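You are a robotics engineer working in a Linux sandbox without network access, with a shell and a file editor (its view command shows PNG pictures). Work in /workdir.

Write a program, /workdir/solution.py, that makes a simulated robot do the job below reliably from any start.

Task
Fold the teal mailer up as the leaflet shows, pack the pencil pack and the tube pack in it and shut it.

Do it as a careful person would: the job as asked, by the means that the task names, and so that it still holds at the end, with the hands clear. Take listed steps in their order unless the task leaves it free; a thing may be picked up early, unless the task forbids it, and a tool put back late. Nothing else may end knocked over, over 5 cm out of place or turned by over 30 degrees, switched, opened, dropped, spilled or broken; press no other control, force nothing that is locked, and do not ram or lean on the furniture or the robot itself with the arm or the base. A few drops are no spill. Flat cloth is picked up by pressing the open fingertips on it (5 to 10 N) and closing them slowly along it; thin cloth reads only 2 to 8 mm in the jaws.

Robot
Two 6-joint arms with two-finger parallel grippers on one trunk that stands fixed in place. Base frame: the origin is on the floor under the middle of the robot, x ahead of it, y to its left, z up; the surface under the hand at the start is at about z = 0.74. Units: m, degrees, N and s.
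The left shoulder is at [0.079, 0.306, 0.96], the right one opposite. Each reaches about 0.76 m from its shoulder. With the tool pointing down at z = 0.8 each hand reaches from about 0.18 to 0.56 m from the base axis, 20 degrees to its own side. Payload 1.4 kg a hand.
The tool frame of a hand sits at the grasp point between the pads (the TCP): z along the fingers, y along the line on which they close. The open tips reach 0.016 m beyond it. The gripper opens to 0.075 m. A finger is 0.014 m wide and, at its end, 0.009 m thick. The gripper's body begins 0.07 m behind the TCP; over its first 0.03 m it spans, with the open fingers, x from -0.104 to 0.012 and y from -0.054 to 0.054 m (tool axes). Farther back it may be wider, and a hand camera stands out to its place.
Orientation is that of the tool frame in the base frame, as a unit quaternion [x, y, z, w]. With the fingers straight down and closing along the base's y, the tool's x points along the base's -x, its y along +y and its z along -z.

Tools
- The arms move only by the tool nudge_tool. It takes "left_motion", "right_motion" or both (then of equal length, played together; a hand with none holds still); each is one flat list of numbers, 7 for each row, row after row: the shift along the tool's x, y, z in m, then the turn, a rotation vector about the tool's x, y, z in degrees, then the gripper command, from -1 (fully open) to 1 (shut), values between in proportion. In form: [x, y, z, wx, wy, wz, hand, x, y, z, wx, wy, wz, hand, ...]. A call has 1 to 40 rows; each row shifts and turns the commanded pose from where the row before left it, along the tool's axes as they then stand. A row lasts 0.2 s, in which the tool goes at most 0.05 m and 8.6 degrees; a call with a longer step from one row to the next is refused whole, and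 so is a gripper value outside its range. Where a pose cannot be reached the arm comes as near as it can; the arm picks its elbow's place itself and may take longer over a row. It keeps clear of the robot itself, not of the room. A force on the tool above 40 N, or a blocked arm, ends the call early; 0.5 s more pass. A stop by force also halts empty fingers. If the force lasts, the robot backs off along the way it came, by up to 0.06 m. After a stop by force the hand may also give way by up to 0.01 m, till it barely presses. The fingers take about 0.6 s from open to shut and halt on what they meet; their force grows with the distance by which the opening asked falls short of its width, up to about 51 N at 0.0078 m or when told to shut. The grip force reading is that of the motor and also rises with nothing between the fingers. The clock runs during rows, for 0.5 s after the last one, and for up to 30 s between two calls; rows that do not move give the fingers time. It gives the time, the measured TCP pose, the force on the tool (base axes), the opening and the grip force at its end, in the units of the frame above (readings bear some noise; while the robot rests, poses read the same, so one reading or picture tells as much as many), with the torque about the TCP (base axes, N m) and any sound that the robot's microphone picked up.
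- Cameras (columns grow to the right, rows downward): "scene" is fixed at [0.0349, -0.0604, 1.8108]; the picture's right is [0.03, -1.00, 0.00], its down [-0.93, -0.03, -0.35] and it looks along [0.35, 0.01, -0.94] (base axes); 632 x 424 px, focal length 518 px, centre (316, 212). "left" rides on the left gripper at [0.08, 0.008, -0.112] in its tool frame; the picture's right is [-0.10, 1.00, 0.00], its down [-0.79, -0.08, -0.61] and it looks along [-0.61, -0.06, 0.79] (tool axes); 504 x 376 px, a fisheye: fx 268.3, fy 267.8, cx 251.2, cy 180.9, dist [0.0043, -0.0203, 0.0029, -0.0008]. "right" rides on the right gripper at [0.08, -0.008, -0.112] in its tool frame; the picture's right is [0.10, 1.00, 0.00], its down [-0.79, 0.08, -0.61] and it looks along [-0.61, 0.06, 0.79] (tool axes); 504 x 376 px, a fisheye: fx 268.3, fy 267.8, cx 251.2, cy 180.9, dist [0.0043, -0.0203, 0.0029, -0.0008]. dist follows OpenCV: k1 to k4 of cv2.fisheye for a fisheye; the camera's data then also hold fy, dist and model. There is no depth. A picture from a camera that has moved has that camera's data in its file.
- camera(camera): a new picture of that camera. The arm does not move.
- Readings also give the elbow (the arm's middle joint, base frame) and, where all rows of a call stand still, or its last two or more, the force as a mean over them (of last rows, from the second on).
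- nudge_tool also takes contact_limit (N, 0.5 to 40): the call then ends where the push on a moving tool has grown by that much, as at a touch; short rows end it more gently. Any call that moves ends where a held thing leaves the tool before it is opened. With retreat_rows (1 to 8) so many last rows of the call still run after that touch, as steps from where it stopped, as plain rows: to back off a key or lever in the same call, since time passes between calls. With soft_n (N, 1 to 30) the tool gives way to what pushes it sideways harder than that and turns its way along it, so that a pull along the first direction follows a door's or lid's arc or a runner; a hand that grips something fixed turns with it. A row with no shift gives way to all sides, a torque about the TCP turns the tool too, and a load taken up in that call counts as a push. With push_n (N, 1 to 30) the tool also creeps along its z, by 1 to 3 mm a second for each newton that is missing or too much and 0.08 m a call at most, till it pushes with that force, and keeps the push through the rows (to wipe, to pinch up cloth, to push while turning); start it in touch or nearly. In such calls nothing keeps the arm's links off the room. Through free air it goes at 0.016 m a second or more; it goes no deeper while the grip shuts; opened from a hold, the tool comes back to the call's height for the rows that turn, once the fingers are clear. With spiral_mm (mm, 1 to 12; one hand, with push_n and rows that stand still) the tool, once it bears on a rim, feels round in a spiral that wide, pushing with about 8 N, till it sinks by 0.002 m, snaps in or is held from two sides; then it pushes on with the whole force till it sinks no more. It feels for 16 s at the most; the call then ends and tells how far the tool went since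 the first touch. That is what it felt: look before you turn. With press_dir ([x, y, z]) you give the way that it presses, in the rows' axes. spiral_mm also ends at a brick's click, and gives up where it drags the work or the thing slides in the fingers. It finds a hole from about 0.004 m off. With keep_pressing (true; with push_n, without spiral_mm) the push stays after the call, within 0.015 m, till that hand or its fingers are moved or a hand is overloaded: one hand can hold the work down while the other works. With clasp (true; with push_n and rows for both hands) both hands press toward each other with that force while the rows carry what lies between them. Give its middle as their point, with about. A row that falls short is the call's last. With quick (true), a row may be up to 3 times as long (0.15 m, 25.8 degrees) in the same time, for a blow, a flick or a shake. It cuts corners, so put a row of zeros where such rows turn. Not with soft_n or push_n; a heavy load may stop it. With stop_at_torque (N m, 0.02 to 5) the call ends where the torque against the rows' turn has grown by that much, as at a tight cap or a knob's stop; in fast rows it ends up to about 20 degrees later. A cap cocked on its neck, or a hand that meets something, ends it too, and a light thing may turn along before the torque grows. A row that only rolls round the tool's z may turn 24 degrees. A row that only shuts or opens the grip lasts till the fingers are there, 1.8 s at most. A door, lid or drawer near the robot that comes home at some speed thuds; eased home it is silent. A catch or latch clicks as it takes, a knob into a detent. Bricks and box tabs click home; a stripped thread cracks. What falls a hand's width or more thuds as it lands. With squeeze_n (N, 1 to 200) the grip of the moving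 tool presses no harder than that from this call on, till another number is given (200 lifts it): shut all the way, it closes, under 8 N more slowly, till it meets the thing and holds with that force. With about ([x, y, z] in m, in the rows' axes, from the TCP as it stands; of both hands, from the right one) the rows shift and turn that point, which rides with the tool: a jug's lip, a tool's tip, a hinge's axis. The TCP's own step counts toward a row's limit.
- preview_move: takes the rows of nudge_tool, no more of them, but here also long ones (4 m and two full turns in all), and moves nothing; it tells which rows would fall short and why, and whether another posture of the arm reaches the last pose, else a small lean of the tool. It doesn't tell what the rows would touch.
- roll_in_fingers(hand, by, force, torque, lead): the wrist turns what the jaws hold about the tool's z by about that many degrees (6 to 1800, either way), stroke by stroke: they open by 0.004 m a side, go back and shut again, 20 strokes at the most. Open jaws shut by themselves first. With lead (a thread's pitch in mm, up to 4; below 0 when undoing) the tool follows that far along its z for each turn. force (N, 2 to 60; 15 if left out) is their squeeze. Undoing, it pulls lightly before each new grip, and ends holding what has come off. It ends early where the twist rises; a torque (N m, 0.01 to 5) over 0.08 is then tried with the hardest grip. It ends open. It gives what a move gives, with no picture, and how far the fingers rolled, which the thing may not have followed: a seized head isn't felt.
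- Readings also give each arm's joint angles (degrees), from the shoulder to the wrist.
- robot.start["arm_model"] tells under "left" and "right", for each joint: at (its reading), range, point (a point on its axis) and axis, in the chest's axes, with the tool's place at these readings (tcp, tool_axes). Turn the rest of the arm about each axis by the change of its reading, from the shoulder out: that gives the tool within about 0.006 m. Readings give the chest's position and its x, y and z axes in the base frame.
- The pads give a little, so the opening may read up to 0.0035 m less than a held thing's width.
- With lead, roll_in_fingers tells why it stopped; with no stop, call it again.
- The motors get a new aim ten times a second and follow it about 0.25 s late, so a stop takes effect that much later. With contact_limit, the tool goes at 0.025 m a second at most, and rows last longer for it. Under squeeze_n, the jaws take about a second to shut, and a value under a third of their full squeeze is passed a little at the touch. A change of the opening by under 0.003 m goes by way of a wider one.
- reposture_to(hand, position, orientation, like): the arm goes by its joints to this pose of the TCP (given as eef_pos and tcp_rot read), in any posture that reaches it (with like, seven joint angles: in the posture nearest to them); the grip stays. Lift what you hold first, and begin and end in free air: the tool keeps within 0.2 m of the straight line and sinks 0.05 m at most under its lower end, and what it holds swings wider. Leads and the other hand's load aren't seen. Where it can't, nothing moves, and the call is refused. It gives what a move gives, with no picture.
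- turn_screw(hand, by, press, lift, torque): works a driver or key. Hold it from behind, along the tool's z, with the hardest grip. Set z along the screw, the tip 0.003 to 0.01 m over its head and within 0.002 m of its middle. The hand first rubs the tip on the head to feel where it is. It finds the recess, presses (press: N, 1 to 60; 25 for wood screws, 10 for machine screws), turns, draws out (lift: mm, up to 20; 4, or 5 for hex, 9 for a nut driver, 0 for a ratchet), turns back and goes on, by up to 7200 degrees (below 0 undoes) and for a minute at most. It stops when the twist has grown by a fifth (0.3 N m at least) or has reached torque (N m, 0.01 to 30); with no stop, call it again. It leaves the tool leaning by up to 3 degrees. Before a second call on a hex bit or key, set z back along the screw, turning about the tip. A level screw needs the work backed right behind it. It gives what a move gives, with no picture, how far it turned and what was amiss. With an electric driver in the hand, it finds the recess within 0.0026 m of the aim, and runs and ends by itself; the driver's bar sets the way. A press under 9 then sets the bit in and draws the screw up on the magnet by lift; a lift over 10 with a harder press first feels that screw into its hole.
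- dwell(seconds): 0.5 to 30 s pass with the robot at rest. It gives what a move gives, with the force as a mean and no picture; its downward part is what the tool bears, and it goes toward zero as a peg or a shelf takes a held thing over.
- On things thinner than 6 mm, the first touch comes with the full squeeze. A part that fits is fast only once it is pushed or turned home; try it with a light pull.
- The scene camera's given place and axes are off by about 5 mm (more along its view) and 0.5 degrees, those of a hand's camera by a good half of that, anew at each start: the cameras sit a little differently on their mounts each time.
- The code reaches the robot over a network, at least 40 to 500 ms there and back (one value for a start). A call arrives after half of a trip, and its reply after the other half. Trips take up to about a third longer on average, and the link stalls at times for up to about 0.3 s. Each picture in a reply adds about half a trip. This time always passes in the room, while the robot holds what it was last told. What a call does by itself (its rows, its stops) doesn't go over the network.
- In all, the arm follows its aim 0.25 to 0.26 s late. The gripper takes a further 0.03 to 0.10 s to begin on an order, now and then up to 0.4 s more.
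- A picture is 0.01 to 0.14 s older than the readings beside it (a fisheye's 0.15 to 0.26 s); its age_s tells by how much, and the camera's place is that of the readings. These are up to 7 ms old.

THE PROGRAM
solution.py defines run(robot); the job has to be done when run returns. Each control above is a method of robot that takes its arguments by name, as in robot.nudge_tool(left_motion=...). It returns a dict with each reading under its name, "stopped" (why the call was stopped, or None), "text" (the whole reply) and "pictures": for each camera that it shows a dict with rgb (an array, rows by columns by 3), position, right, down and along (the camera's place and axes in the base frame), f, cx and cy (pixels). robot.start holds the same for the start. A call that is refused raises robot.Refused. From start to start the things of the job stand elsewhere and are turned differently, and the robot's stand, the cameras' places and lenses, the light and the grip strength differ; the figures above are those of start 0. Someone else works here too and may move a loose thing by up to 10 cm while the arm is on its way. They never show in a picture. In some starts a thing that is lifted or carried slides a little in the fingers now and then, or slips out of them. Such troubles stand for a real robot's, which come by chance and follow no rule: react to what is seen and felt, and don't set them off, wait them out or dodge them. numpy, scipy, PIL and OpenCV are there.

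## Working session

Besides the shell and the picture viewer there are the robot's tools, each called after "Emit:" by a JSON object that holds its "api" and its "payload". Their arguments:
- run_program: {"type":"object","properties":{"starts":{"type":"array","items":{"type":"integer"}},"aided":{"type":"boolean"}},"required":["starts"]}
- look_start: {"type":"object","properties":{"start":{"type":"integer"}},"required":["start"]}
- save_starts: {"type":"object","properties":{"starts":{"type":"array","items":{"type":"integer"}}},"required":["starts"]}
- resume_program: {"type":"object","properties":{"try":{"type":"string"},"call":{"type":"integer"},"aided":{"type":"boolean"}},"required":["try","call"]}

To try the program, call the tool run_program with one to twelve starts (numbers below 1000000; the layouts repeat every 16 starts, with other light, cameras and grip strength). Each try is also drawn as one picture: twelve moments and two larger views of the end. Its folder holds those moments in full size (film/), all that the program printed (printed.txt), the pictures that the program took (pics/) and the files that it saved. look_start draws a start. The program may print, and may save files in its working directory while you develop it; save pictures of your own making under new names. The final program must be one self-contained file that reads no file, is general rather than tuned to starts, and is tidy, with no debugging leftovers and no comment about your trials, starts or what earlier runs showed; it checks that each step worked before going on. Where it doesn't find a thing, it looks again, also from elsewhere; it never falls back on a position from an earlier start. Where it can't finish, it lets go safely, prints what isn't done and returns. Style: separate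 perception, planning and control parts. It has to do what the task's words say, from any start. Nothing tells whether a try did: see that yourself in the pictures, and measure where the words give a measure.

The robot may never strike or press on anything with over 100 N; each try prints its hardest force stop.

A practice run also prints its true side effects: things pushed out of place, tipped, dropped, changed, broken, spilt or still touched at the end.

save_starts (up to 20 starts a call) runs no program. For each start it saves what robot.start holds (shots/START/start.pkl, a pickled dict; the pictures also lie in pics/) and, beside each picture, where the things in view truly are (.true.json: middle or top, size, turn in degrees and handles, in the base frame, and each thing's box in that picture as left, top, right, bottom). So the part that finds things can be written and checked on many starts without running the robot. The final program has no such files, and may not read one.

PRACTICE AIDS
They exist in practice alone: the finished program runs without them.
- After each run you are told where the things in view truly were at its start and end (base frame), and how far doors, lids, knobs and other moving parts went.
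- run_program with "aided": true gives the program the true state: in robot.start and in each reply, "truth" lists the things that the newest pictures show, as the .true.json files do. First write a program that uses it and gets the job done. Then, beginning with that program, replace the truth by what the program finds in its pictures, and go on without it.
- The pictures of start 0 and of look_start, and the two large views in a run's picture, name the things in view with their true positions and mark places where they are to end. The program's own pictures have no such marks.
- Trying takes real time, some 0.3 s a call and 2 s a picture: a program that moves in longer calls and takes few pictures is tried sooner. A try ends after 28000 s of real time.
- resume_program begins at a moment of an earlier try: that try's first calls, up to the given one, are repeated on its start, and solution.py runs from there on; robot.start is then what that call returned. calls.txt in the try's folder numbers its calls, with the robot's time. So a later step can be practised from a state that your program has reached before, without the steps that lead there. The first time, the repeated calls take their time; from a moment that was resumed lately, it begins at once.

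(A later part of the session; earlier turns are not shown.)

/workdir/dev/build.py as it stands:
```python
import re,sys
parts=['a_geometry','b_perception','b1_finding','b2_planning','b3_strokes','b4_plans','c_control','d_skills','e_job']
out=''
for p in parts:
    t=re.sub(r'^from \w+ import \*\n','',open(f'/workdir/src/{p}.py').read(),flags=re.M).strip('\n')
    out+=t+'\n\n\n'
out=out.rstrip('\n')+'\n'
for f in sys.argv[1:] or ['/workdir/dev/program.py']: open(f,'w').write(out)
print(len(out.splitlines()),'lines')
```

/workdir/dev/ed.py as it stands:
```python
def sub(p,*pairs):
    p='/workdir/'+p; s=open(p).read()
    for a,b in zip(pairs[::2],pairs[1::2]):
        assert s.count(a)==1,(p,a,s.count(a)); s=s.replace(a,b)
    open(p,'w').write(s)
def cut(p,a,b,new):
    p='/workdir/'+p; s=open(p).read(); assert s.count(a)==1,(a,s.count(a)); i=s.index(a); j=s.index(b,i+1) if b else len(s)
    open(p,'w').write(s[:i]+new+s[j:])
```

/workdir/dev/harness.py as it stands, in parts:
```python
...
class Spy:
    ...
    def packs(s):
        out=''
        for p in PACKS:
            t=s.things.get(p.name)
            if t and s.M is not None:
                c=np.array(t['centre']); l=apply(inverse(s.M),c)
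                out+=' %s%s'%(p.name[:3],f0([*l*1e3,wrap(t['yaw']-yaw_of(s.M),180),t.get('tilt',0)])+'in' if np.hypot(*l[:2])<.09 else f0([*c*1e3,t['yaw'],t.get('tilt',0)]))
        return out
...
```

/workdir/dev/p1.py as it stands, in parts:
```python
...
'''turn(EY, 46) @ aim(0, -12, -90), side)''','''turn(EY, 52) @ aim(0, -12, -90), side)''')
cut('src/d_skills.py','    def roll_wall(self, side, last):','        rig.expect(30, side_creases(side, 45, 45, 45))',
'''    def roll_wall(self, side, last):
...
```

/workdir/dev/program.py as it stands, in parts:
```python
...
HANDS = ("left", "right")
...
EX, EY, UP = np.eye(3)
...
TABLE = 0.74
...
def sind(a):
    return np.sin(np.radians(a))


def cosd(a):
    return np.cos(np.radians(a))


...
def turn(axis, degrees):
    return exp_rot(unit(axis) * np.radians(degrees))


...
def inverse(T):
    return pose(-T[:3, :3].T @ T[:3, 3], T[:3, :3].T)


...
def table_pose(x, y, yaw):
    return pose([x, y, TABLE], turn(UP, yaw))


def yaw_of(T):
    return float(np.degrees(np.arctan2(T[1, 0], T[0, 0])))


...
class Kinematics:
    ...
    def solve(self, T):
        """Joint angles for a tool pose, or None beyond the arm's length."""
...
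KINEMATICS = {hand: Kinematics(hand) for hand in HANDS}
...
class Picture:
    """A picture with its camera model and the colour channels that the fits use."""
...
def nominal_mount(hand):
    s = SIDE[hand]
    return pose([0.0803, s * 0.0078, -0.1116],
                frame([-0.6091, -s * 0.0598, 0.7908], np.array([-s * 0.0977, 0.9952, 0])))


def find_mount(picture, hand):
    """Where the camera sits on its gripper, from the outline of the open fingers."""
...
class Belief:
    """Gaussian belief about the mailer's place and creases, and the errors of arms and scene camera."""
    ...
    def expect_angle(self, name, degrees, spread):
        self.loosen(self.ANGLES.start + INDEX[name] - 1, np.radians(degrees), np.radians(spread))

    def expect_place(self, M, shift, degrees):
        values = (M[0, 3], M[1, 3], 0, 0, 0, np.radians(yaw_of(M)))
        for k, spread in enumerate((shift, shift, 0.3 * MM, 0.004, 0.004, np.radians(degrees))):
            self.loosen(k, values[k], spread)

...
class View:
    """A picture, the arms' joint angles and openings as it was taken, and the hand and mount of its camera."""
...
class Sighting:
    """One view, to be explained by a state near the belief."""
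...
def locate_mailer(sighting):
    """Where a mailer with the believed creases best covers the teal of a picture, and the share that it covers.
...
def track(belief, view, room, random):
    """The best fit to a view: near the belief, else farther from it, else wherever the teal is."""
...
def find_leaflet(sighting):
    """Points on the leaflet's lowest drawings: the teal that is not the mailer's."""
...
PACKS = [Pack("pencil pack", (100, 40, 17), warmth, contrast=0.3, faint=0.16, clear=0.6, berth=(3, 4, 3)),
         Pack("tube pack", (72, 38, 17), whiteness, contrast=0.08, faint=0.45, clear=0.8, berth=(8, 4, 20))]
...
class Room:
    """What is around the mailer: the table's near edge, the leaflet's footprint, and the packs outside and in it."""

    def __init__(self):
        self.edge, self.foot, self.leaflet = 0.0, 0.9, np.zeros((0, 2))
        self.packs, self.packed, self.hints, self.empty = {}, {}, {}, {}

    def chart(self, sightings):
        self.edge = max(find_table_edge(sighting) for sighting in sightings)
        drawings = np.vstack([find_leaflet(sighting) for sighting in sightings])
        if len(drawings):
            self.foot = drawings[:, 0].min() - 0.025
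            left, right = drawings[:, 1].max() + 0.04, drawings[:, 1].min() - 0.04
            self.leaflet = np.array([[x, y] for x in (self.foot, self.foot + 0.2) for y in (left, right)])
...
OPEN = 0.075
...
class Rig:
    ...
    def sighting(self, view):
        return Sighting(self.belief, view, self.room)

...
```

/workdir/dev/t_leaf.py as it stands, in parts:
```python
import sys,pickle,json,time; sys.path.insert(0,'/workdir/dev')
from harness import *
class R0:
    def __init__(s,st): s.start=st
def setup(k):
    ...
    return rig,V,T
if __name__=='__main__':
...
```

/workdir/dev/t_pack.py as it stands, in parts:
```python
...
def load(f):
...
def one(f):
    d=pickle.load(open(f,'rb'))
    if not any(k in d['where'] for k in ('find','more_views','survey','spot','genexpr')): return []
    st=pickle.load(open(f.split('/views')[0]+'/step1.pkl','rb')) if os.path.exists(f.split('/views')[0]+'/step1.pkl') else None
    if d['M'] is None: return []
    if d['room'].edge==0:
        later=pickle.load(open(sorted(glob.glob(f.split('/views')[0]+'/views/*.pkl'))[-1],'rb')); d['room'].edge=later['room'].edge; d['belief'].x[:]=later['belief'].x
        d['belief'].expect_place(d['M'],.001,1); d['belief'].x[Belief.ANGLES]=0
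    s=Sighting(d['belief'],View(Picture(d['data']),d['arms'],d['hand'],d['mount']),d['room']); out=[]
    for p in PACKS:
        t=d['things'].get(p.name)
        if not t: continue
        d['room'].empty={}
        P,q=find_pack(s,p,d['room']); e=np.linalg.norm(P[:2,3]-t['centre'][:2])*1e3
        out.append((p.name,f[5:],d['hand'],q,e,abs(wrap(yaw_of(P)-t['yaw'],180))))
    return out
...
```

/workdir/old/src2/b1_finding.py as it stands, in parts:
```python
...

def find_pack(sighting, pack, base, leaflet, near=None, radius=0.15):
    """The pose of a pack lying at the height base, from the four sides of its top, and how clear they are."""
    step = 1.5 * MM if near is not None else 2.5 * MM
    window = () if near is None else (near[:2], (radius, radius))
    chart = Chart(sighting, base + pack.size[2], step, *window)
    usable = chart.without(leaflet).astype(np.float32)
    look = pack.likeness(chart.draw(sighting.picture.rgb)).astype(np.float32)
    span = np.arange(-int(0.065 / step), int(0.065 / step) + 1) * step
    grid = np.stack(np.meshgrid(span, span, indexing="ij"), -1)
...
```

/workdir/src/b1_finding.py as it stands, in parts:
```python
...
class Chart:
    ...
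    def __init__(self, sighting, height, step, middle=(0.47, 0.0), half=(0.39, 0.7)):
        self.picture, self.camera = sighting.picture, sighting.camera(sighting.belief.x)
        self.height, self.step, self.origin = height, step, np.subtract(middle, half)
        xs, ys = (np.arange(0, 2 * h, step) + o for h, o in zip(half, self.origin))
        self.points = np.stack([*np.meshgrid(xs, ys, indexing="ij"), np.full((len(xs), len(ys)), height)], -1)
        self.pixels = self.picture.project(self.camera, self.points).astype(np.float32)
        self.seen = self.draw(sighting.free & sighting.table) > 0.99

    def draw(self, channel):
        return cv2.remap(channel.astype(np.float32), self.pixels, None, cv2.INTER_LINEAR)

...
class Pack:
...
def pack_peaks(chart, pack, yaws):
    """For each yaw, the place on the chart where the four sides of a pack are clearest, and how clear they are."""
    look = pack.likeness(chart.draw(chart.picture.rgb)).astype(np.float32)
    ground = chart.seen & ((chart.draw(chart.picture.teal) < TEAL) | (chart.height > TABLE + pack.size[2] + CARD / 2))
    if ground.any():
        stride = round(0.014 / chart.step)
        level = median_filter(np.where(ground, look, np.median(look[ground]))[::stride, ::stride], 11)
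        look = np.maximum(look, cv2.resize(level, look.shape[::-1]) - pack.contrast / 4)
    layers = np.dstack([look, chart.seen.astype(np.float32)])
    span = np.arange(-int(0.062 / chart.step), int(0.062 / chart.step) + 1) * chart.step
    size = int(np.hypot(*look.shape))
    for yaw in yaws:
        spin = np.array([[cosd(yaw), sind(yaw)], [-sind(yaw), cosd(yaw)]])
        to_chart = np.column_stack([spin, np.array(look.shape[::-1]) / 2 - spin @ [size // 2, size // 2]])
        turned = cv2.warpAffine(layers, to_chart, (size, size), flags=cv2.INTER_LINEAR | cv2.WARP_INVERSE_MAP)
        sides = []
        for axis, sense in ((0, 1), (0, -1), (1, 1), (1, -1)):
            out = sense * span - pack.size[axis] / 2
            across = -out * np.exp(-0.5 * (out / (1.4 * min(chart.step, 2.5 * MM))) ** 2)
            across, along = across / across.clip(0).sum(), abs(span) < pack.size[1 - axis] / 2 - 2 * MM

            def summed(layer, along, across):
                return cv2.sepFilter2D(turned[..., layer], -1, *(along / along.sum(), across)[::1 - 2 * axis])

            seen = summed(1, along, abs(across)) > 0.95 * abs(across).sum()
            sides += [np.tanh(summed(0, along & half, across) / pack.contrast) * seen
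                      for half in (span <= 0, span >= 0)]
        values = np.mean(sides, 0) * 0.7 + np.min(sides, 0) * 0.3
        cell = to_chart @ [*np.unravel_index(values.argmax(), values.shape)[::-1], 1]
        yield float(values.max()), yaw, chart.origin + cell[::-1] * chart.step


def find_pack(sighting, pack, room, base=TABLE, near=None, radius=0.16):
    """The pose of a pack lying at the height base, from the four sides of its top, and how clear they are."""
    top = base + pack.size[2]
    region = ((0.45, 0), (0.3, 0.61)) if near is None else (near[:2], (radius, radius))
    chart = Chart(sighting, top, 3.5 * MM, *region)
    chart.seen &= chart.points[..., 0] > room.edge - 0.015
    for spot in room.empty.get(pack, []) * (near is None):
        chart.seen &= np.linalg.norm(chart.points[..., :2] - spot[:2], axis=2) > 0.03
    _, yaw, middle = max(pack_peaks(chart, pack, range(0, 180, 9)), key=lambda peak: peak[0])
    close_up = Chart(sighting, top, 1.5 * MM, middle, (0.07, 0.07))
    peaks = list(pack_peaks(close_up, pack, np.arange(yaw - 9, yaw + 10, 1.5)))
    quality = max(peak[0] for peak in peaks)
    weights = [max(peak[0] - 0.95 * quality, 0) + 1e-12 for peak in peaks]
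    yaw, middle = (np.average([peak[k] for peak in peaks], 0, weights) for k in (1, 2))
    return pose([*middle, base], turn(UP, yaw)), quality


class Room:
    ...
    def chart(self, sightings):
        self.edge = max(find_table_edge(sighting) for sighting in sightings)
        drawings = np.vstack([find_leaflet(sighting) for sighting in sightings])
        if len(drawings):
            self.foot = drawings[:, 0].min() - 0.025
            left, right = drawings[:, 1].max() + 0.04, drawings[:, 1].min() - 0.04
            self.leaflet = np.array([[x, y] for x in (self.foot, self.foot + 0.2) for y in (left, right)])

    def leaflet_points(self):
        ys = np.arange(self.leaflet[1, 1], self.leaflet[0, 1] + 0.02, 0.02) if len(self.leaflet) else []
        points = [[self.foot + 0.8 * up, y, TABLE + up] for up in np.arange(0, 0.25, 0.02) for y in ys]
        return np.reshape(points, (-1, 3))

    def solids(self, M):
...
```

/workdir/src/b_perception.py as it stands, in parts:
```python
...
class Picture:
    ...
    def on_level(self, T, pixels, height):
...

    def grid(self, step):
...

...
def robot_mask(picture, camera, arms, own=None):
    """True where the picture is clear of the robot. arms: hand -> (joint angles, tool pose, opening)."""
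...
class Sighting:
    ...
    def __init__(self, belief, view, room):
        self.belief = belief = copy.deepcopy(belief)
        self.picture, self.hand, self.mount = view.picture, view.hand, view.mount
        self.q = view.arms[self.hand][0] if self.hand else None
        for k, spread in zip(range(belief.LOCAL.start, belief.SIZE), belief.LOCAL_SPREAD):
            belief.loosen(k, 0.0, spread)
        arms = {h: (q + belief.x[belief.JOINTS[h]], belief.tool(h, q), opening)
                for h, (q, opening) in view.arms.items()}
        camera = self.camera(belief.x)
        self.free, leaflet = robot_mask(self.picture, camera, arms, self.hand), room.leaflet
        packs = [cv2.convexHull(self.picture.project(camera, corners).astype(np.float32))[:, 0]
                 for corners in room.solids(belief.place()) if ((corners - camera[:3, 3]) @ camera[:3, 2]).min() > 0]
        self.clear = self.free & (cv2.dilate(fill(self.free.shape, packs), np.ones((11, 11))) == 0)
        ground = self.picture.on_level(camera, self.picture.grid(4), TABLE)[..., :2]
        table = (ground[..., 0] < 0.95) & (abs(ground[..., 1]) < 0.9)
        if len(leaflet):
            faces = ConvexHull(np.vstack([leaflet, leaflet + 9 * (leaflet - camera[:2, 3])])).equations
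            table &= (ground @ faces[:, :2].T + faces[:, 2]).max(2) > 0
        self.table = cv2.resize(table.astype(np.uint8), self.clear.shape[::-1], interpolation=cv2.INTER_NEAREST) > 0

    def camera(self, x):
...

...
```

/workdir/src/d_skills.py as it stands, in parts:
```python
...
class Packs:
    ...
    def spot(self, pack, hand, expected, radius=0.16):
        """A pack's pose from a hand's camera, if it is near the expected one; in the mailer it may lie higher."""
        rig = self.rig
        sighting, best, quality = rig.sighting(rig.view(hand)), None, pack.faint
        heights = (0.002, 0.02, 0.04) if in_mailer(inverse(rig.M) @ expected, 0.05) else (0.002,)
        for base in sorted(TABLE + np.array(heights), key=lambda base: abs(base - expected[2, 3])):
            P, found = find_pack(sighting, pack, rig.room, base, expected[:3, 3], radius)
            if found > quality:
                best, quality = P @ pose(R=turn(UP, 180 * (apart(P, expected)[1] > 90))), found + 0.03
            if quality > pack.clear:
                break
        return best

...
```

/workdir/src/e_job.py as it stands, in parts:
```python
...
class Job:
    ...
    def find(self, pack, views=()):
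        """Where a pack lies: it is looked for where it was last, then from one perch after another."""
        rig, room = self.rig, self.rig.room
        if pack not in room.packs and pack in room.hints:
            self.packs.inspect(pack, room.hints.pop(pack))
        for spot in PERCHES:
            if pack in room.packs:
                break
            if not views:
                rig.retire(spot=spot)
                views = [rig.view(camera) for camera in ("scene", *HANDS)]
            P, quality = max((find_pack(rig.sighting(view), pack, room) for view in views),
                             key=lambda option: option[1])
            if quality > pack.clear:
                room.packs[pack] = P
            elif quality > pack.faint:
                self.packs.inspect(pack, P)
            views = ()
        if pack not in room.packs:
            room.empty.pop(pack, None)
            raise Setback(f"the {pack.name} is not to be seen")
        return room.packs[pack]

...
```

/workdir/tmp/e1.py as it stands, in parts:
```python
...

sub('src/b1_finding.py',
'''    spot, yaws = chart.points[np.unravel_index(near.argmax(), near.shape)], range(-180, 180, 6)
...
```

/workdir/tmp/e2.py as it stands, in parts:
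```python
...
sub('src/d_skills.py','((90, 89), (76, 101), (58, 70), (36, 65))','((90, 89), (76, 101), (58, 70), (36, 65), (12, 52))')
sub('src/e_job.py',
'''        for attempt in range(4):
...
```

```bash
cd /workdir; python - <<'E'
import sys; sys.path.insert(0,'dev')
from ed import *
sub('src/b_perception.py',
'''        self.free, leaflet = robot_mask(self.picture, camera, arms, self.hand), room.leaflet
''','''        self.free, self.room = robot_mask(self.picture, camera, arms, self.hand), room
''',
'''        ground = self.picture.on_level(camera, self.picture.grid(4), TABLE)[..., :2]
        table = (ground[..., 0] < 0.95) & (abs(ground[..., 1]) < 0.9)
        if len(leaflet):
            faces = ConvexHull(np.vstack([leaflet, leaflet + 9 * (leaflet - camera[:2, 3])])).equations
            table &= (ground @ faces[:, :2].T + faces[:, 2]).max(2) > 0
''','''        table = room.open_table(self.picture.on_level(camera, self.picture.grid(4), TABLE), camera[:3, 3])
''')
sub('src/b1_finding.py',
'''        self.seen = self.draw(sighting.free & sighting.table) > 0.99

''','''        self.free = self.draw(sighting.free) > 0.99
        self.table = sighting.room.open_table(self.points, self.camera[:3, 3])

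    @property
    def seen(self):
        return self.free & self.table

''',
'''    """For each yaw, the place on the chart where the four sides of a pack are clearest, and how clear they are."""
''','''    """For each yaw, the place on the chart where the four sides of a pack are clearest, and how clear they are.

    A side that is seen against the leaflet may count for a pack, but not against it."""
''',
'''    layers = np.dstack([look, chart.seen.astype(np.float32)])
''','''    layers = np.dstack([look, chart.free, chart.table])
''',
'''            seen = summed(1, along, abs(across)) > 0.95 * abs(across).sum()
            sides += [np.tanh(summed(0, along & half, across) / pack.contrast) * seen
                      for half in (span <= 0, span >= 0)]
        values = np.mean(sides, 0) * 0.7 + np.min(sides, 0) * 0.3
''','''            free, table = (summed(layer, along, abs(across)) > 0.95 * abs(across).sum() for layer in (1, 2))
            for half in (span <= 0, span >= 0):
                side = np.tanh(summed(0, along & half, across) / pack.contrast)
                sides.append(side * (free & (table | (side > 0))))
        values = (np.mean(sides, 0) * 0.7 + np.min(sides, 0) * 0.3) * (turned[..., 2] > 0.5)
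''',
'''def find_pack(sighting, pack, room, base=TABLE, near=None, radius=0.16):''','''def find_pack(sighting, pack, base=TABLE, near=None, radius=0.16):''',
'''    top = base + pack.size[2]
''','''    top, room = base + pack.size[2], sighting.room
''',
'''    chart.seen &= chart.points[..., 0] > room.edge - 0.015
''','''    chart.free &= chart.points[..., 0] > room.edge - 0.015
''',
'''        chart.seen &= np.linalg.norm''','''        chart.free &= np.linalg.norm''',
'''            left, right = drawings[:, 1].max() + 0.04, drawings[:, 1].min() - 0.04
            self.leaflet = np.array([[x, y] for x in (self.foot, self.foot + 0.2) for y in (left, right)])

    def leaflet_points(self):
        ys = np.arange(self.leaflet[1, 1], self.leaflet[0, 1] + 0.02, 0.02) if len(self.leaflet) else []
        points = [[self.foot + 0.8 * up, y, TABLE + up] for up in np.arange(0, 0.25, 0.02) for y in ys]
        return np.reshape(points, (-1, 3))
''','''            spins = [turn(UP, yaw)[:2, :2] for yaw in range(-10, 11)]
            spin = min(spins, key=lambda R: (drawings.mean(0) - drawings).dot(R[:, 0]).max())
            (near, right), (_, left) = (drawings @ spin).min(0), (drawings @ spin).max(0)
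            corners = itertools.product((near - 0.025, near + 0.175), (left + 0.04, right - 0.04))
            self.leaflet = np.array(list(corners)) @ spin.T

    def open_table(self, points, eye):
        """Which points are over the table, and neither under the leaflet nor behind it as seen from the eye."""
        xy, eye = points[..., :2], (min(eye[0], self.foot - 0.05), eye[1])
        table = (xy[..., 0] < 0.95) & (abs(xy[..., 1]) < 0.9)
        if len(self.leaflet):
            faces = ConvexHull(np.vstack([self.leaflet, self.leaflet + 9 * (self.leaflet - eye)])).equations
            table &= (xy @ faces[:, :2].T + faces[:, 2]).max(-1) > 0
        return table

    def leaflet_points(self):
        """Points on the leaflet, which leans back over its footprint."""
        if not len(self.leaflet):
            return np.zeros((0, 3))
        left, right, behind = np.column_stack([self.leaflet[:3], [TABLE, TABLE, TABLE + 0.25]])
        return np.vstack([np.linspace(left, right, 24) + t * (behind - left) for t in np.linspace(0, 0.96, 13)])
''')
sub('src/d_skills.py','find_pack(sighting, pack, rig.room, base,','find_pack(sighting, pack, base,')
sub('src/e_job.py','''            P, quality = max((find_pack(rig.sighting(view), pack, room) for view in views),
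                             key=lambda option: option[1])''','''            P, quality = max((find_pack(rig.sighting(view), pack) for view in views), key=lambda option: option[1])''')
sub('dev/t_pack.py',"find_pack(s,p,d['room'])","find_pack(s,p)")
E
python dev/build.py; python dev/t_leaf.py $(seq 0 17)
```

```text
2715 lines
```

View /workdir/tmp/m.png

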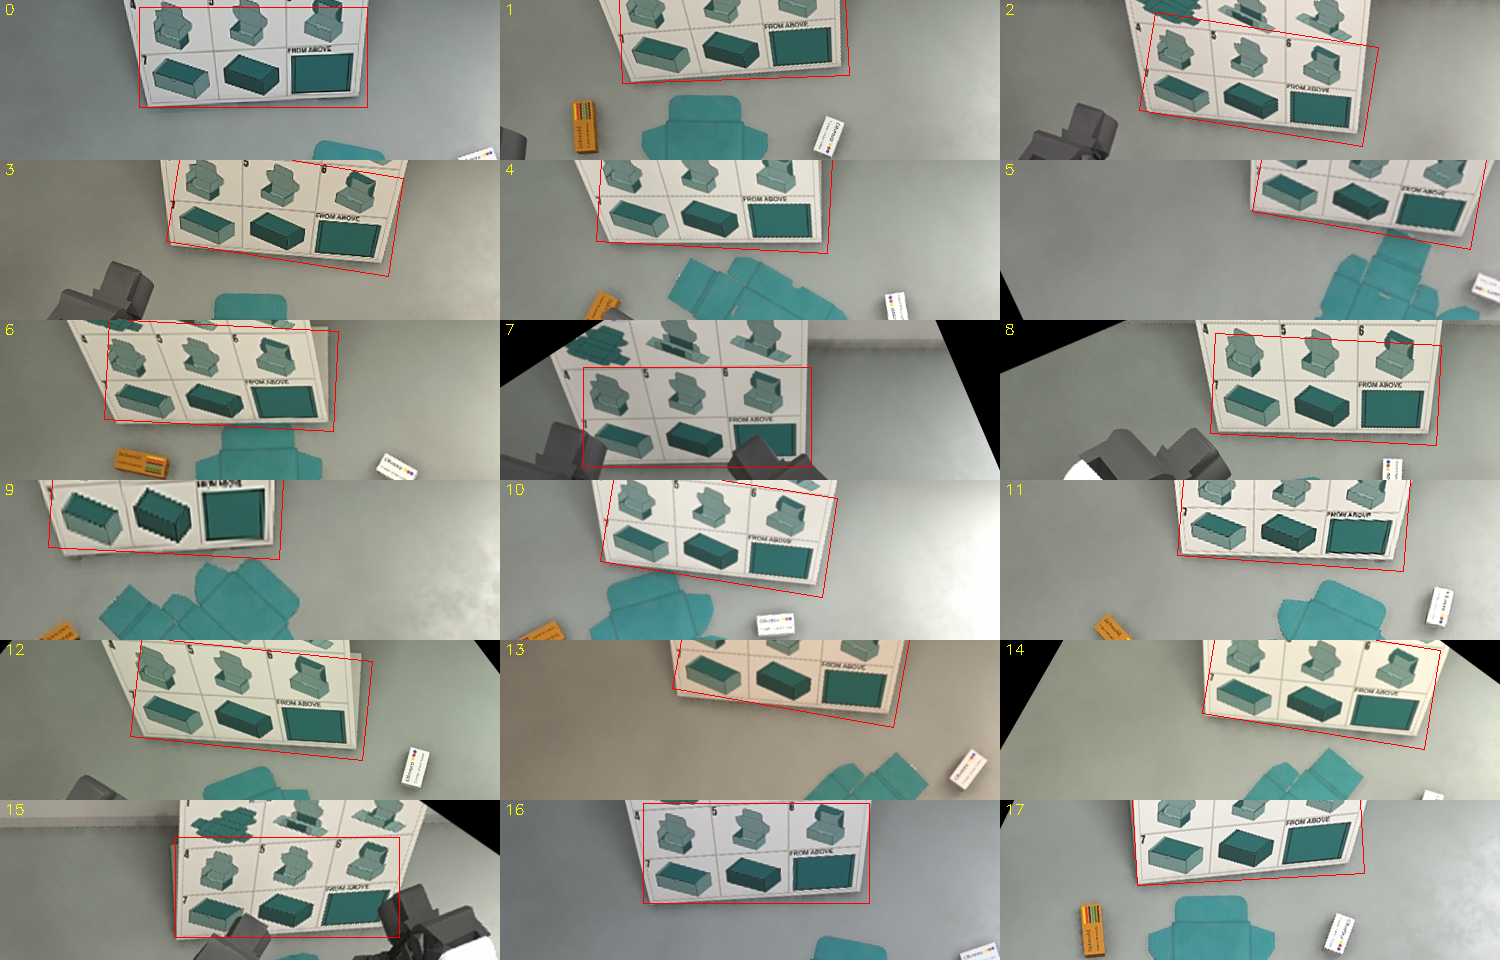

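```bash
cd /workdir; python - <<'E'
import sys; sys.path.insert(0,'dev')
from ed import *
sub('src/b1_finding.py',
'''            spins = [turn(UP, yaw)[:2, :2] for yaw in range(-10, 11)]
            spin = min(spins, key=lambda R: (drawings.mean(0) - drawings).dot(R[:, 0]).max())
''','''            yaw = min(range(-13, 8), key=lambda yaw: ((drawings.mean(0) - drawings) @ [cosd(yaw), sind(yaw)]).max())
            spin = turn(UP, yaw + self.PRINT_SLOPE)[:2, :2]
''',
'''and the packs outside and in it."""

''','''and the packs outside and in it."""

    PRINT_SLOPE = 3

''')
E
python dev/build.py; python dev/t_leaf.py $(seq 14 31)
cat > dev/t_1013.py <<'E'
import sys; sys.path.insert(0,'/workdir/dev')
from harness import *
import json,glob
d='runs/087_start1013/pics/'
def pic(n):
    j=json.load(open(d+n+'.json')); j['rgb']=np.array(Image.open(d+n+'.png').convert('RGB')); return Picture(j)
def arms(pl,pr):
    out={}
    for h,p in (('left',pl),('right',pr)):
        T=p.given@inverse(nominal_mount(h)); q=KINEMATICS[h].solve(T); out[h]=(q,OPEN)
    return out
b=Belief(); room=Room()
A=arms(pic('309_left'),pic('310_right')); V=View(pic('308_scene'),A)
b.expect_place(table_pose(.38,0,-90),.01,3)
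for n,a in (('front',90),('back',90),('outer+',90),('outer-',90),('top+',90),('top-',90),('inner+',90),('inner-',90),('lid',-35),('front ear+',90),('front ear-',90),('back ear+',90),('back ear-',90)): b.expect_angle(n,a,5)
room.chart([Sighting(b,V,room)]); print(room.edge,room.foot,room.leaflet)
for n in '308_scene 310_right 306_right 313_right 322_right 353_right 362_right 393_right 401_right 433_right'.split():
    p=pic(n)
    if 'right' in n: V=View(p,arms(pic('309_left'),p),'right',nominal_mount('right'))
    else: V=View(p,A)
    S=Sighting(b,V,room)
    args=(room,) if 'room' in pg.find_pack.__code__.co_varnames[:3] else ()
    P,q=find_pack(S,PACKS[1],*args,TABLE+.002,np.array([.66,-.4,0]))
    print(n,'q%.2f'%q,P[:2,3].round(3),round(yaw_of(P)))
E
python dev/t_1013.py; cp dev/program.py tmp/new.py; cp old/solution_087.py dev/program.py; python dev/t_1013.py; python dev/build.py
```

```text
2717 lines
0.30800000000000005 0.713 [[ 0.75390929  0.00253612]
 [ 0.70565045 -0.45661609]
 [ 0.95281367 -0.01836957]
 [ 0.90455483 -0.47752178]]
308_scene q1.00 [ 0.676 -0.403] 70
310_right q0.35 [ 0.478 -0.51 ] 90
306_right q0.47 [ 0.65  -0.392] 50
313_right q0.88 [ 0.663 -0.406] 73
322_right q0.93 [ 0.652 -0.387] 72
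353_right q0.88 [ 0.664 -0.403] 72
362_right q0.92 [ 0.652 -0.386] 72
393_right q0.88 [ 0.663 -0.404] 73
401_right q0.91 [ 0.652 -0.388] 72
433_right q0.87 [ 0.663 -0.404] 73
0.30800000000000005 0.713 [[ 0.713 -0.004]
 [ 0.713 -0.464]
 [ 0.913 -0.004]
 [ 0.913 -0.464]]
308_scene q0.99 [ 0.675 -0.403] 75
310_right q0.35 [ 0.478 -0.51 ] 90
306_right q0.46 [ 0.65  -0.392] 50
313_right q0.69 [ 0.663 -0.405] 86
322_right q0.89 [ 0.652 -0.387] 71
353_right q0.70 [ 0.663 -0.404] 85
362_right q0.88 [ 0.651 -0.386] 72
393_right q0.71 [ 0.663 -0.404] 86
401_right q0.91 [ 0.652 -0.388] 72
433_right q0.70 [ 0.663 -0.405] 85
2717 lines
```

View /workdir/tmp/m.png

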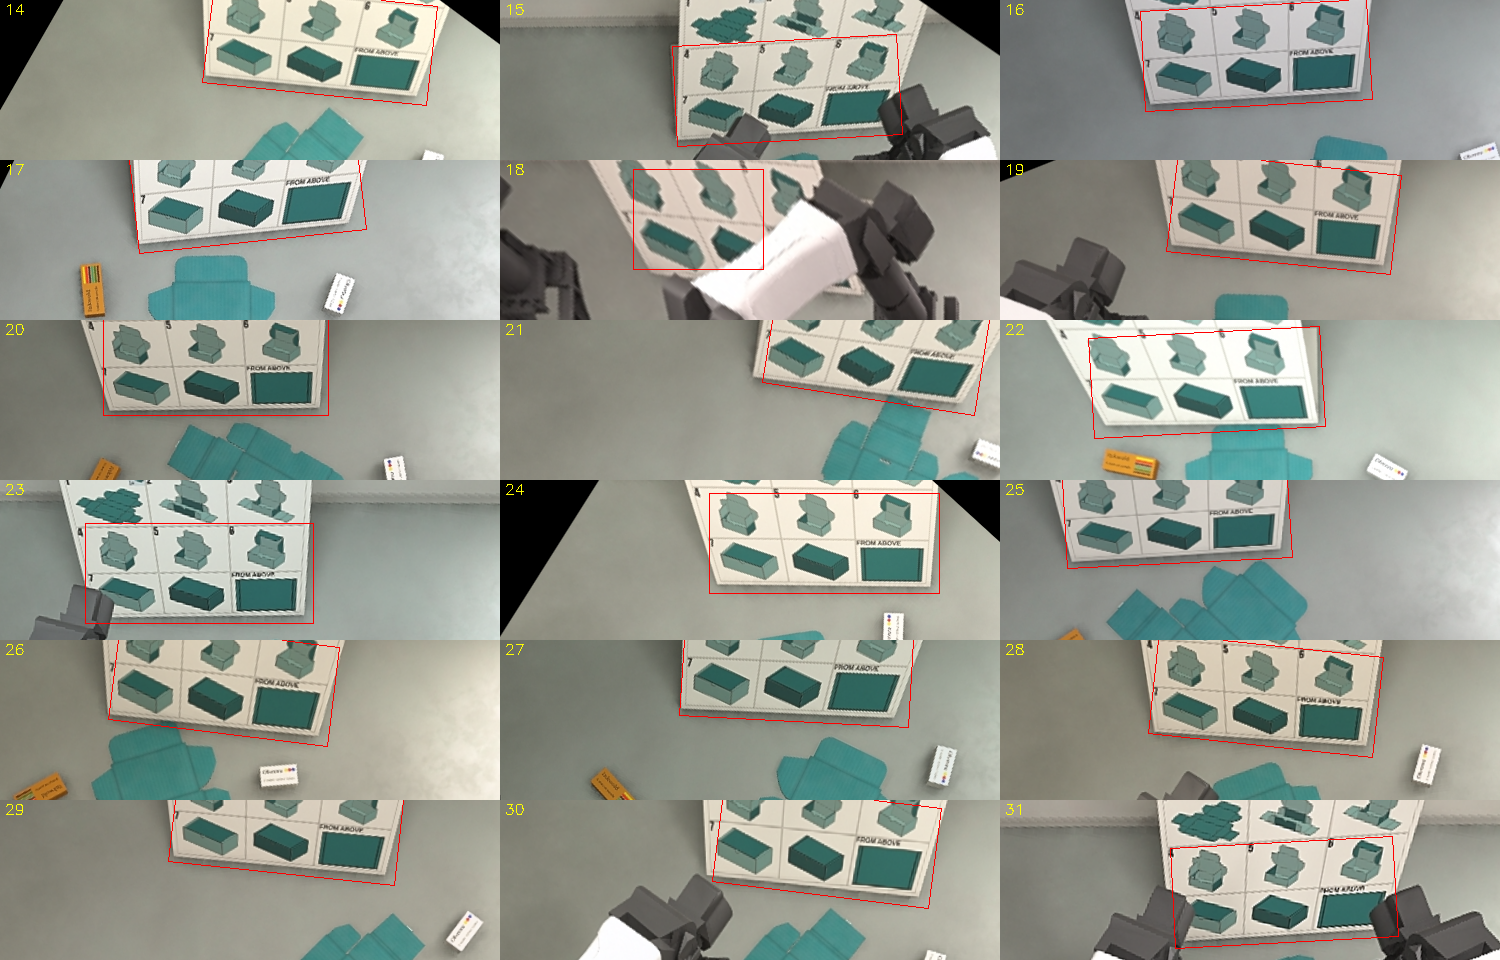

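```bash
cd /workdir; cat > dev/t_1013.py <<'E'
import sys; sys.path.insert(0,'/workdir/dev')
from harness import *
import json,glob
d='runs/087_start1013/pics/'
def pic(n):
    j=json.load(open(d+n+'.json')); j['rgb']=np.array(Image.open(d+n+'.png').convert('RGB')); return Picture(j)
mounts={h:find_mount(pic('000_'+h),h) for h in HANDS}
def arms(pl,pr):
    out={}
    for h,p in (('left',pl),('right',pr)):
        T=p.given@inverse(nominal_mount(h)); q=KINEMATICS[h].solve(T); out[h]=(q,OPEN)
    return out
b=Belief(); room=Room(); rnd=np.random.default_rng(0)
A=arms(pic('003_left'),pic('004_right')); views=[View(pic('002_scene'),A),View(pic('003_left'),A,'left',mounts['left']),View(pic('004_right'),A,'right',mounts['right'])]
found=sorted(((*locate_mailer(Sighting(b,v,room)),v) for v in views),key=lambda o:-o[1]); b.expect_place(found[0][0],.02,5); room.chart([Sighting(b,found[0][2],room)])
vs=[]
for _,_,v in found:
    f=track(b,v,room,rnd)
    if f.sound: b.x,b.P=f.x,f.P; vs.append(v)
room.leaflet=np.zeros((0,2))
for v in vs: dr=find_leaflet(Sighting(b,v,room)); print(v.hand,len(dr),dr.min(0) if len(dr) else '',dr.max(0) if len(dr) else '')
room.chart([Sighting(b,v,room) for v in vs]); print(room.edge,room.foot,room.leaflet.round(3).tolist())
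A=arms(pic('309_left'),pic('310_right'))
b.expect_place(table_pose(.38,0,-90),.01,3)
for n,a in (('front',90),('back',90),('outer+',90),('outer-',90),('top+',90),('top-',90),('inner+',90),('inner-',90),('lid',-35),('front ear+',90),('front ear-',90),('back ear+',90),('back ear-',90)): b.expect_angle(n,a,5)
for n in '308_scene 310_right 306_right 313_right 322_right 353_right 362_right 393_right 401_right 433_right'.split():
    p=pic(n)
    if 'right' in n: V=View(p,arms(pic('309_left'),p),'right',mounts['right'])
    else: V=View(p,A)
    S=Sighting(b,V,room)
    args=(room,) if 'room' in pg.find_pack.__code__.co_varnames[:3] else ()
    P,q=find_pack(S,PACKS[1],*args,TABLE+.002,np.array([.66,-.4,0]))
    print(n,'q%.2f'%q,P[:2,3].round(3),round(yaw_of(P)))
E
python dev/t_1013.py; cp old/solution_087.py dev/program.py; python dev/t_1013.py; python dev/build.py
```

```text
None 844 [ 0.734 -0.416] [ 0.81  -0.032]
right 0  
left 0  
0.30400000000000005 0.709 [[0.754, 0.015], [0.698, -0.447], [0.953, -0.009], [0.896, -0.471]]
308_scene q1.00 [ 0.672 -0.395] 71
310_right q0.41 [ 0.571 -0.582] -1
306_right q0.79 [ 0.675 -0.404] 60
313_right q0.95 [ 0.683 -0.404] 71
322_right q1.00 [ 0.677 -0.401] 70
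353_right q0.95 [ 0.682 -0.403] 70
362_right q1.00 [ 0.676 -0.401] 71
393_right q0.95 [ 0.682 -0.404] 70
401_right q1.00 [ 0.677 -0.401] 70
433_right q0.96 [ 0.683 -0.404] 71
None 844 [ 0.734 -0.416] [ 0.81  -0.032]
right 0  
left 0  
0.30400000000000005 0.709 [[0.709, 0.008], [0.709, -0.456], [0.909, 0.008], [0.909, -0.456]]
308_scene q0.99 [ 0.671 -0.395] 74
310_right q0.41 [ 0.571 -0.582] -1
306_right q0.37 [ 0.664 -0.433] 81
313_right q0.27 [ 0.747 -0.491] -1
322_right q0.46 [ 0.668 -0.4  ] 90
353_right q0.27 [ 0.747 -0.491] -1
362_right q0.44 [ 0.672 -0.4  ] 86
393_right q0.32 [ 0.811 -0.556] 138
401_right q0.43 [ 0.672 -0.4  ] 86
433_right q0.30 [ 0.747 -0.49 ] 0
2717 lines
```

```bash
cd /workdir; time python dev/t_pack.py '086_start*' '085_start4*'
```

```text
pencil pack 156 good q: [11 18 13  4  3  4 23 19] bad q: [53  5  3  0  0  0  0  0]
    086_start83/views/134.pkl right q0.43 e32 a0
    086_start83/views/004.pkl right q0.42 e37 a1
    086_start90/views/003.pkl left q0.42 e25 a25
    086_start71/views/133.pkl right q0.34 e28 a23
    086_start79/views/003.pkl left q0.33 e32 a3
tube pack 156 good q: [ 0  0  1 10  7  3  4 53] bad q: [14 48  9  6  1  0  0  0]
    086_start78/views/296.pkl right q0.68 e31 a2
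    086_start88/views/002.pkl None q0.55 e352 a46
    086_start71/views/002.pkl None q0.54 e549 a32
    086_start79/views/133.pkl left q0.53 e541 a15
    086_start81/views/223.pkl left q0.53 e32 a3
real	9m7.051s
user	17m35.494s
sys	0m10.493s
```

```bash
cd /workdir; cat dev/t_carry.py | head -50; sed -n 1,172p src/d_skills.py
```

```text
import sys; sys.path.insert(0,'/workdir/dev')
from harness import *
raw=open('/workdir/runs/078_start11/step5.pkl','rb').read()
rng=np.random.default_rng(int(sys.argv[1])); log=[]
def move_together(rig,ways,shift=.04,degrees=8,hold=0,**o):
    for h,w in ways.items():
        a=rig.arms[h]; w=w if isinstance(w,list) else [w]; rows=a.rows(w,shift,degrees,hold); a.told=rows[-1][0]
        a.q=a.joints_for(a.way.T); a.width=max(a.way.opening,.038)
        if a.way.opening==0: log.append((len(rows),max(T[2,3] for T,_ in rows),min(trunk_gap(T) for T,_ in rows)))
Rig.move_together=move_together; Rig.look=lambda r,h:True
Packs.spot=lambda s,pack,hand,e,r=0:e
for n in range(int(sys.argv[2])):
    job=pickle.loads(raw)['job']; rig=job.rig; room=rig.room; room.hints={}; room.edge=.16; pack=PACKS[n%2]; log.clear()
    while True:
        x,y=rng.uniform(.21,.66),rng.uniform(-.6,.6); P=table_pose(x,y,rng.uniform(0,360)); d=np.hypot(x-.079,abs(y)-.306)
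        if d<.58 and (d>.5 or x<.28 or rng.random()<.3) and distance_to(rig.belief.points()[:,:2],pack,P)>.03 and abs(y)>.15: break
    room.packs={pack:P}; t0=time.time(); parks=[]; job.park=lambda *a,f=job.park:(parks.append(1),f(*a))
    try: job.put_in(pack); res='ok'
    except Setback as e: res='FAIL '+str(e)
    top=max([l[1] for l in log],default=0); gap=min([l[2] for l in log],default=0)
    if res!="ok" or top>.885 or gap<0 or time.time()-t0>5: print(pack.name[:3],f0([x*1e3,y*1e3,yaw_of(P)]),'d%.0f'%(d*1e3),res,'parks',len(parks),'rows',sum(l[0] for l in log),'top %.0f gap %.0f'%(top*1e3-740,gap*1e3),'%.0fs'%(time.time()-t0))
from c_control import *


class Flaps:
    """Pinching up, clamping and bending the flaps of the blank, and carrying it by them."""

    def __init__(self, rig):
        self.rig = rig

    def pinch(self, handle, enough):
        """Tip a flap up, stroke after stroke, till it rests at this angle or more."""
        for _ in range(7):
            M = self.rig.approach(handle.hand, lambda M: [handle.pinching(M, handle.root, w) for w in (60, 22)],
                                  squeeze_n=200)
            if self.rig.belief.angle(handle.name) >= enough:
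                return
            self.tip_up(handle, M)
        raise Setback(f"the {handle.name} flap does not come up")

    def tip_up(self, handle, M):
        """One finger holds the flap's root down while the other tips its edge up, as long as the edge stays on it."""
        rig, hand, arm, press = self.rig, handle.hand, self.rig.arms[handle.hand], handle.PRESS
        angle = rig.belief.angle(handle.name)
        rig.move(hand, handle.pinching(M, handle.root, 10), shift=0.004)
        x = handle.root - 0.7 * (handle.where(M, arm.pose, handle.HEEL)[0] - handle.root)
        rig.move(hand, handle.pinching(M, x, 3, press=1), shift=0.002)
        x = handle.where(M, arm.pose, handle.HEEL)[0]
        rig.move(hand, handle.pinching(M, x, 1, press=0.85 * press))
        flex = handle.where(M, arm.pose, handle.HEEL) - (x, 1)

        def on_heel(*keys):
            heel = -(arm.width / 2 + FINGER) / MM
            x, w = handle.where(M, arm.pose, heel) - flex
            return [handle.pinching(M, x, w + up, lift, share * press, heel, opening)
                    for lift, share, opening, up in keys]

        rig.expect(20, {handle.name: angle + 12})
        with contextlib.suppress(Setback):
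            rig.move(hand, handle.pinching(M, x, 1, 0, 0.85 * press, handle.HEEL + 2.5, handle.length - 4), hold=7,
                     squeeze_n=7.5)
            rig.move(hand, on_heel((0.2, 1, handle.length - 14, 0)), degrees=0.9 if angle < 8 else 3, squeeze_n=11)
            tipping = [(t, 1.05 - 0.2 * t, handle.length - 14, 0) for t in np.arange(2, 7) / 6]
            rig.move(hand, on_heel(*tipping), degrees=2.6)
        for _ in range(2):
            lift, share = (handle.tipped(M, arm.pose), 0) if arm.astray else (1, 0.4)
            ways = on_heel((lift, share, 75, 0), (lift, 0, 75, 2), (0.85 * lift, 0, 75, 24), (0.1 * lift, 0, 75, 69))
            with contextlib.suppress(Setback):
                rig.move(hand, ways[0], hold=2, squeeze_n=200)
                break
        rig.move(hand, ways[1:], shift=0.02)
        rig.belief.disturb(4 * MM, 2)

    def clamp(self, handle, standing, depth=DEPTH):
        """Close the jaws on a lifted flap; gives the angle at which they hold it."""
        rig, hand = self.rig, handle.hand

        def entry(M):
            return handle.entry(M, max(rig.belief.angle(handle.name), 20), depth, standing)

        ways = entry(rig.approach(hand, lambda M: entry(M)["near"], squeeze_n=200))
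        need(rig.belief.angle(handle.name) > (30 if standing else 15),
             f"the {handle.name} flap lies too low to be clamped")
        rig.expect(20, {handle.name: 45})
        rig.move(hand, ways["astride"], shift=0.012 if standing else 0.008)
        rig.move(hand, ways["close"], 0.006, 4, 1)
        self.check_clamp(handle)
        return 88 if standing else 62

    def check_clamp(self, handle):
        need(0.7 * MM < self.rig.arms[handle.hand].width < 5.5 * MM, f"the {handle.name} flap is not in the jaws")

    def bend(self, handle, M, start, end, depth=DEPTH):
        angles = np.linspace(start, end, int(abs(end - start) / 8) + 2)[1:]
        self.rig.move(handle.hand, [handle.held(M, a, depth, press=1 + 3 * (a > 125)) for a in angles], degrees=7)

    def carry(self, handle, path, angle, depth=DEPTH):
        self.rig.belief.expect_place(path[len(path) // 2], 0.06, 25)
        self.rig.move(handle.hand, [handle.held(M, angle, depth, up=2) for M in path], 0.03, 7)
        self.check_clamp(handle)
        self.rig.belief.expect_place(path[-1], 7 * MM, 3.5)

    def release(self, handle, M, angle, rest, depth=DEPTH):
        """Ease the flap back toward its rest as far as the arm can follow, and let it go."""
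        rig, hand = self.rig, handle.hand
        eased = next((a for a in np.arange(max(rest + 8, 45), angle, 5)
                      if least_comfort(hand, [handle.held(M, a, d) for d in (depth, -30)]) > 8), angle)
        self.bend(handle, M, angle, eased, depth)
        rig.move(hand, handle.held(M, eased, depth, 30), hold=2)
        *exits, nearest = (handle.held(M, eased, d, 30) for d in (-30, -15, -5))
        rig.move(hand, next((way for way in exits if comfort(hand, way) > 3), nearest), shift=0.02)
        rig.expect(8, {handle.name: rest})
        rig.belief.disturb((eased - rest) * 0.3 * MM, 2)

    def hop(self, hop):
        """Carry the mailer as planned, unless the pinch has pushed the hold out of reach."""
        rig, handle = self.rig, hop.handle
        if hop.pinch:
            self.pinch(hop.pinch, handle.STANDING if hop.standing else handle.LOW)
            if hop.pinch.hand != handle.hand:
                rig.retire(hop.pinch.hand)
        before = rig.belief.angle(handle.name)
        if hop.pinch and least_comfort(handle.hand, listed(handle.entry(rig.M, before, DEPTH, hop.standing))) < 0:
            return
        angle = self.clamp(handle, hop.standing)
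        M, shape = rig.M, apply(inverse(rig.M), rig.belief.points())
        if hop.angle != angle:
            self.bend(handle, M, angle, hop.angle)
        path = slide(M, hop.path[-1], shape, rig.room)
        self.carry(handle, path, hop.angle)
        self.release(handle, path[-1], hop.angle, max(before, rest_angle(hop.angle)))

    def crease_front(self, stations):
        """Bend the front wall far over, so that it stays up, and bring the blank to the next station."""
        rig, side = self.rig, stations.side
        handle, depth = Handle("front", HAND_AT[side], -side, -30 * side), 15
        angle = self.clamp(handle, True, depth)
        M = rig.M
        rig.expect(20, {"front": 70})
        self.bend(handle, M, angle, 154, depth)
        self.bend(handle, M, 154, 88, depth)
        path = slide(M, stations.back, apply(inverse(M), rig.belief.points()), rig.room)
        self.carry(handle, path, 88, depth)
        self.release(handle, path[-1], 88, 78, depth)
        rig.expect(5, {name: min(rig.belief.angle(name), 12) for name in ("front ear+", "front ear-")})

    def crease_back(self, side):
        """With the floor held down, pull the back wall up by the tuck and push it far over by the lid."""
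        rig, hand, holder = self.rig, HAND_AT[side], HAND_AT[-side]
        flat = rig.belief.angle("back") < 12
        if flat and rig.belief.angle("tuck") < Handle.LOW:
            margin, handle = Porter(rig.belief, rig.room).pinch("tuck", rig.M)
            need(margin > 2, "the tuck flap is out of reach")
            rig.retire(OTHER[handle.hand])
            self.pinch(handle, Handle.LOW)
        rig.retire(hand)
        M = rig.approach(holder, lambda M: [floor_hold(M, side, up) for up in (90, 40)])
        rig.move(holder, floor_hold(M, side, 2, 1), shift=0.008)
        rig.move(holder, floor_hold(M, side, 0, 17))
        rig.expect(8, {"front": min(rig.belief.angle("front"), 70)})
        handle = Handle("back", hand, side, 0, -10)

        def plan(M):
            return back_wall_ways(M, handle, *(rig.belief.angle(name) for name in ("back", "lid", "tuck")))

        if flat:
            self.clamp(Handle("tuck", hand, side, 0, -10), False)
            ways = plan(rig.M)
            rig.expect(25, {"back": 45, "lid": -15, "tuck": 20})
            rig.move(hand, ways["pull"] + ways["lower"])
            self.check_clamp(handle)
            rig.move(hand, ways["open"], hold=2)
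        else:
            ways = plan(rig.approach(hand, lambda M: plan(M)["near"], squeeze_n=200))
            rig.expect(25, {"back": 60, "lid": -20, "tuck": 15})
        rig.move(hand, ways["slide"], shift=0.015)
        rig.move(hand, ways["clamp"], hold=3)
        self.check_clamp(handle)
        rig.expect(20, {"back ear+": -25, "back ear-": -25})
        rig.move(hand, ways["fold"], shift=0.015)
        leave = [floor_hold(M, side, up, 0, out) for up, out in ((0, 0), (47, 22), (72, 42), (110, 115))]
        rig.move(holder, leave, shift=0.02)
        for way in ways["crease"]:
            rig.move(hand, way, hold=1)
        rig.move(hand, ways["stand"], shift=0.015)
        rig.move(hand, ways["free"], hold=2)
        rig.move(hand, ways["leave"], shift=0.02)
        rig.expect(6, {"back": 86, "lid": -42, "tuck": 11})
        rig.expect(12, {"back ear+": -40, "back ear-": -40})
        rig.belief.disturb(4 * MM, 2)


class Sides:
```

```bash
cd /workdir; cat > dev/t_fp.py <<'E'
import sys; sys.path.insert(0,'/workdir/dev')
from harness import *
res=pickle.load(open('tmp/packs.pkl','rb'))
bad=[x for x in res if x[0]=='tube pack' and x[4]>60 and x[3]>.42]
import glob
for x in bad:
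    f='runs/'+x[1]; d=pickle.load(open(f,'rb'))
    if d['room'].edge==0:
        later=pickle.load(open(sorted(glob.glob(f.split('/views')[0]+'/views/*.pkl'))[-1],'rb')); d['room'].edge=later['room'].edge; d['belief'].x[:]=later['belief'].x
        d['belief'].expect_place(d['M'],.001,1); d['belief'].x[Belief.ANGLES]=0
    d['room'].empty={}
    s=Sighting(d['belief'],View(Picture(d['data']),d['arms'],d['hand'],d['mount']),d['room'])
    args=(d['room'],) if 'room' in pg.find_pack.__code__.co_varnames[:3] else ()
    P,q=find_pack(s,PACKS[1],*args); print(x[1],x[2],'q%.2f'%q,P[:2,3].round(3),'foot',d['room'].foot,d['room'].leaflet[:2,1].round(2))
E
python dev/t_fp.py;  cp old/solution_087.py dev/program.py; echo old; python dev/t_fp.py; python dev/build.py
```

```text
086_start52/views/003.pkl left q0.46 [0.724 0.101] foot 0.9 []
086_start66/views/003.pkl left q0.51 [0.649 0.164] foot 0.9 []
086_start71/views/002.pkl None q0.54 [0.62  0.283] foot 0.9 []
086_start71/views/003.pkl left q0.48 [0.607 0.14 ] foot 0.9 []
086_start78/views/003.pkl left q0.43 [0.677 0.628] foot 0.9 []
086_start79/views/133.pkl left q0.53 [0.604 0.12 ] foot 0.6050000000000001 [ 0.16 -0.29]
086_start83/views/002.pkl None q0.52 [0.713 0.131] foot 0.9 []
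086_start83/views/003.pkl left q0.45 [ 0.264 -0.148] foot 0.9 []
086_start85/views/215.pkl left q0.42 [ 0.562 -0.018] foot 0.709 [-0.01 -0.45]
086_start88/views/002.pkl None q0.55 [0.676 0.051] foot 0.9 []
086_start88/views/004.pkl right q0.45 [ 0.666 -0.076] foot 0.9 []
old
086_start52/views/003.pkl left q0.46 [0.724 0.101] foot 0.9 []
086_start66/views/003.pkl left q0.51 [0.649 0.164] foot 0.9 []
086_start71/views/002.pkl None q0.54 [0.62  0.283] foot 0.9 []
086_start71/views/003.pkl left q0.48 [0.607 0.14 ] foot 0.9 []
086_start78/views/003.pkl left q0.43 [0.677 0.628] foot 0.9 []
086_start79/views/133.pkl left q0.35 [ 0.449 -0.583] foot 0.6050000000000001 [ 0.16 -0.29]
086_start83/views/002.pkl None q0.52 [0.713 0.131] foot 0.9 []
086_start83/views/003.pkl left q0.45 [ 0.264 -0.148] foot 0.9 []
086_start85/views/215.pkl left q0.44 [ 0.56  -0.015] foot 0.709 [-0.01 -0.45]
086_start88/views/002.pkl None q0.55 [0.676 0.051] foot 0.9 []
086_start88/views/004.pkl right q0.45 [ 0.666 -0.076] foot 0.9 []
2717 lines
```

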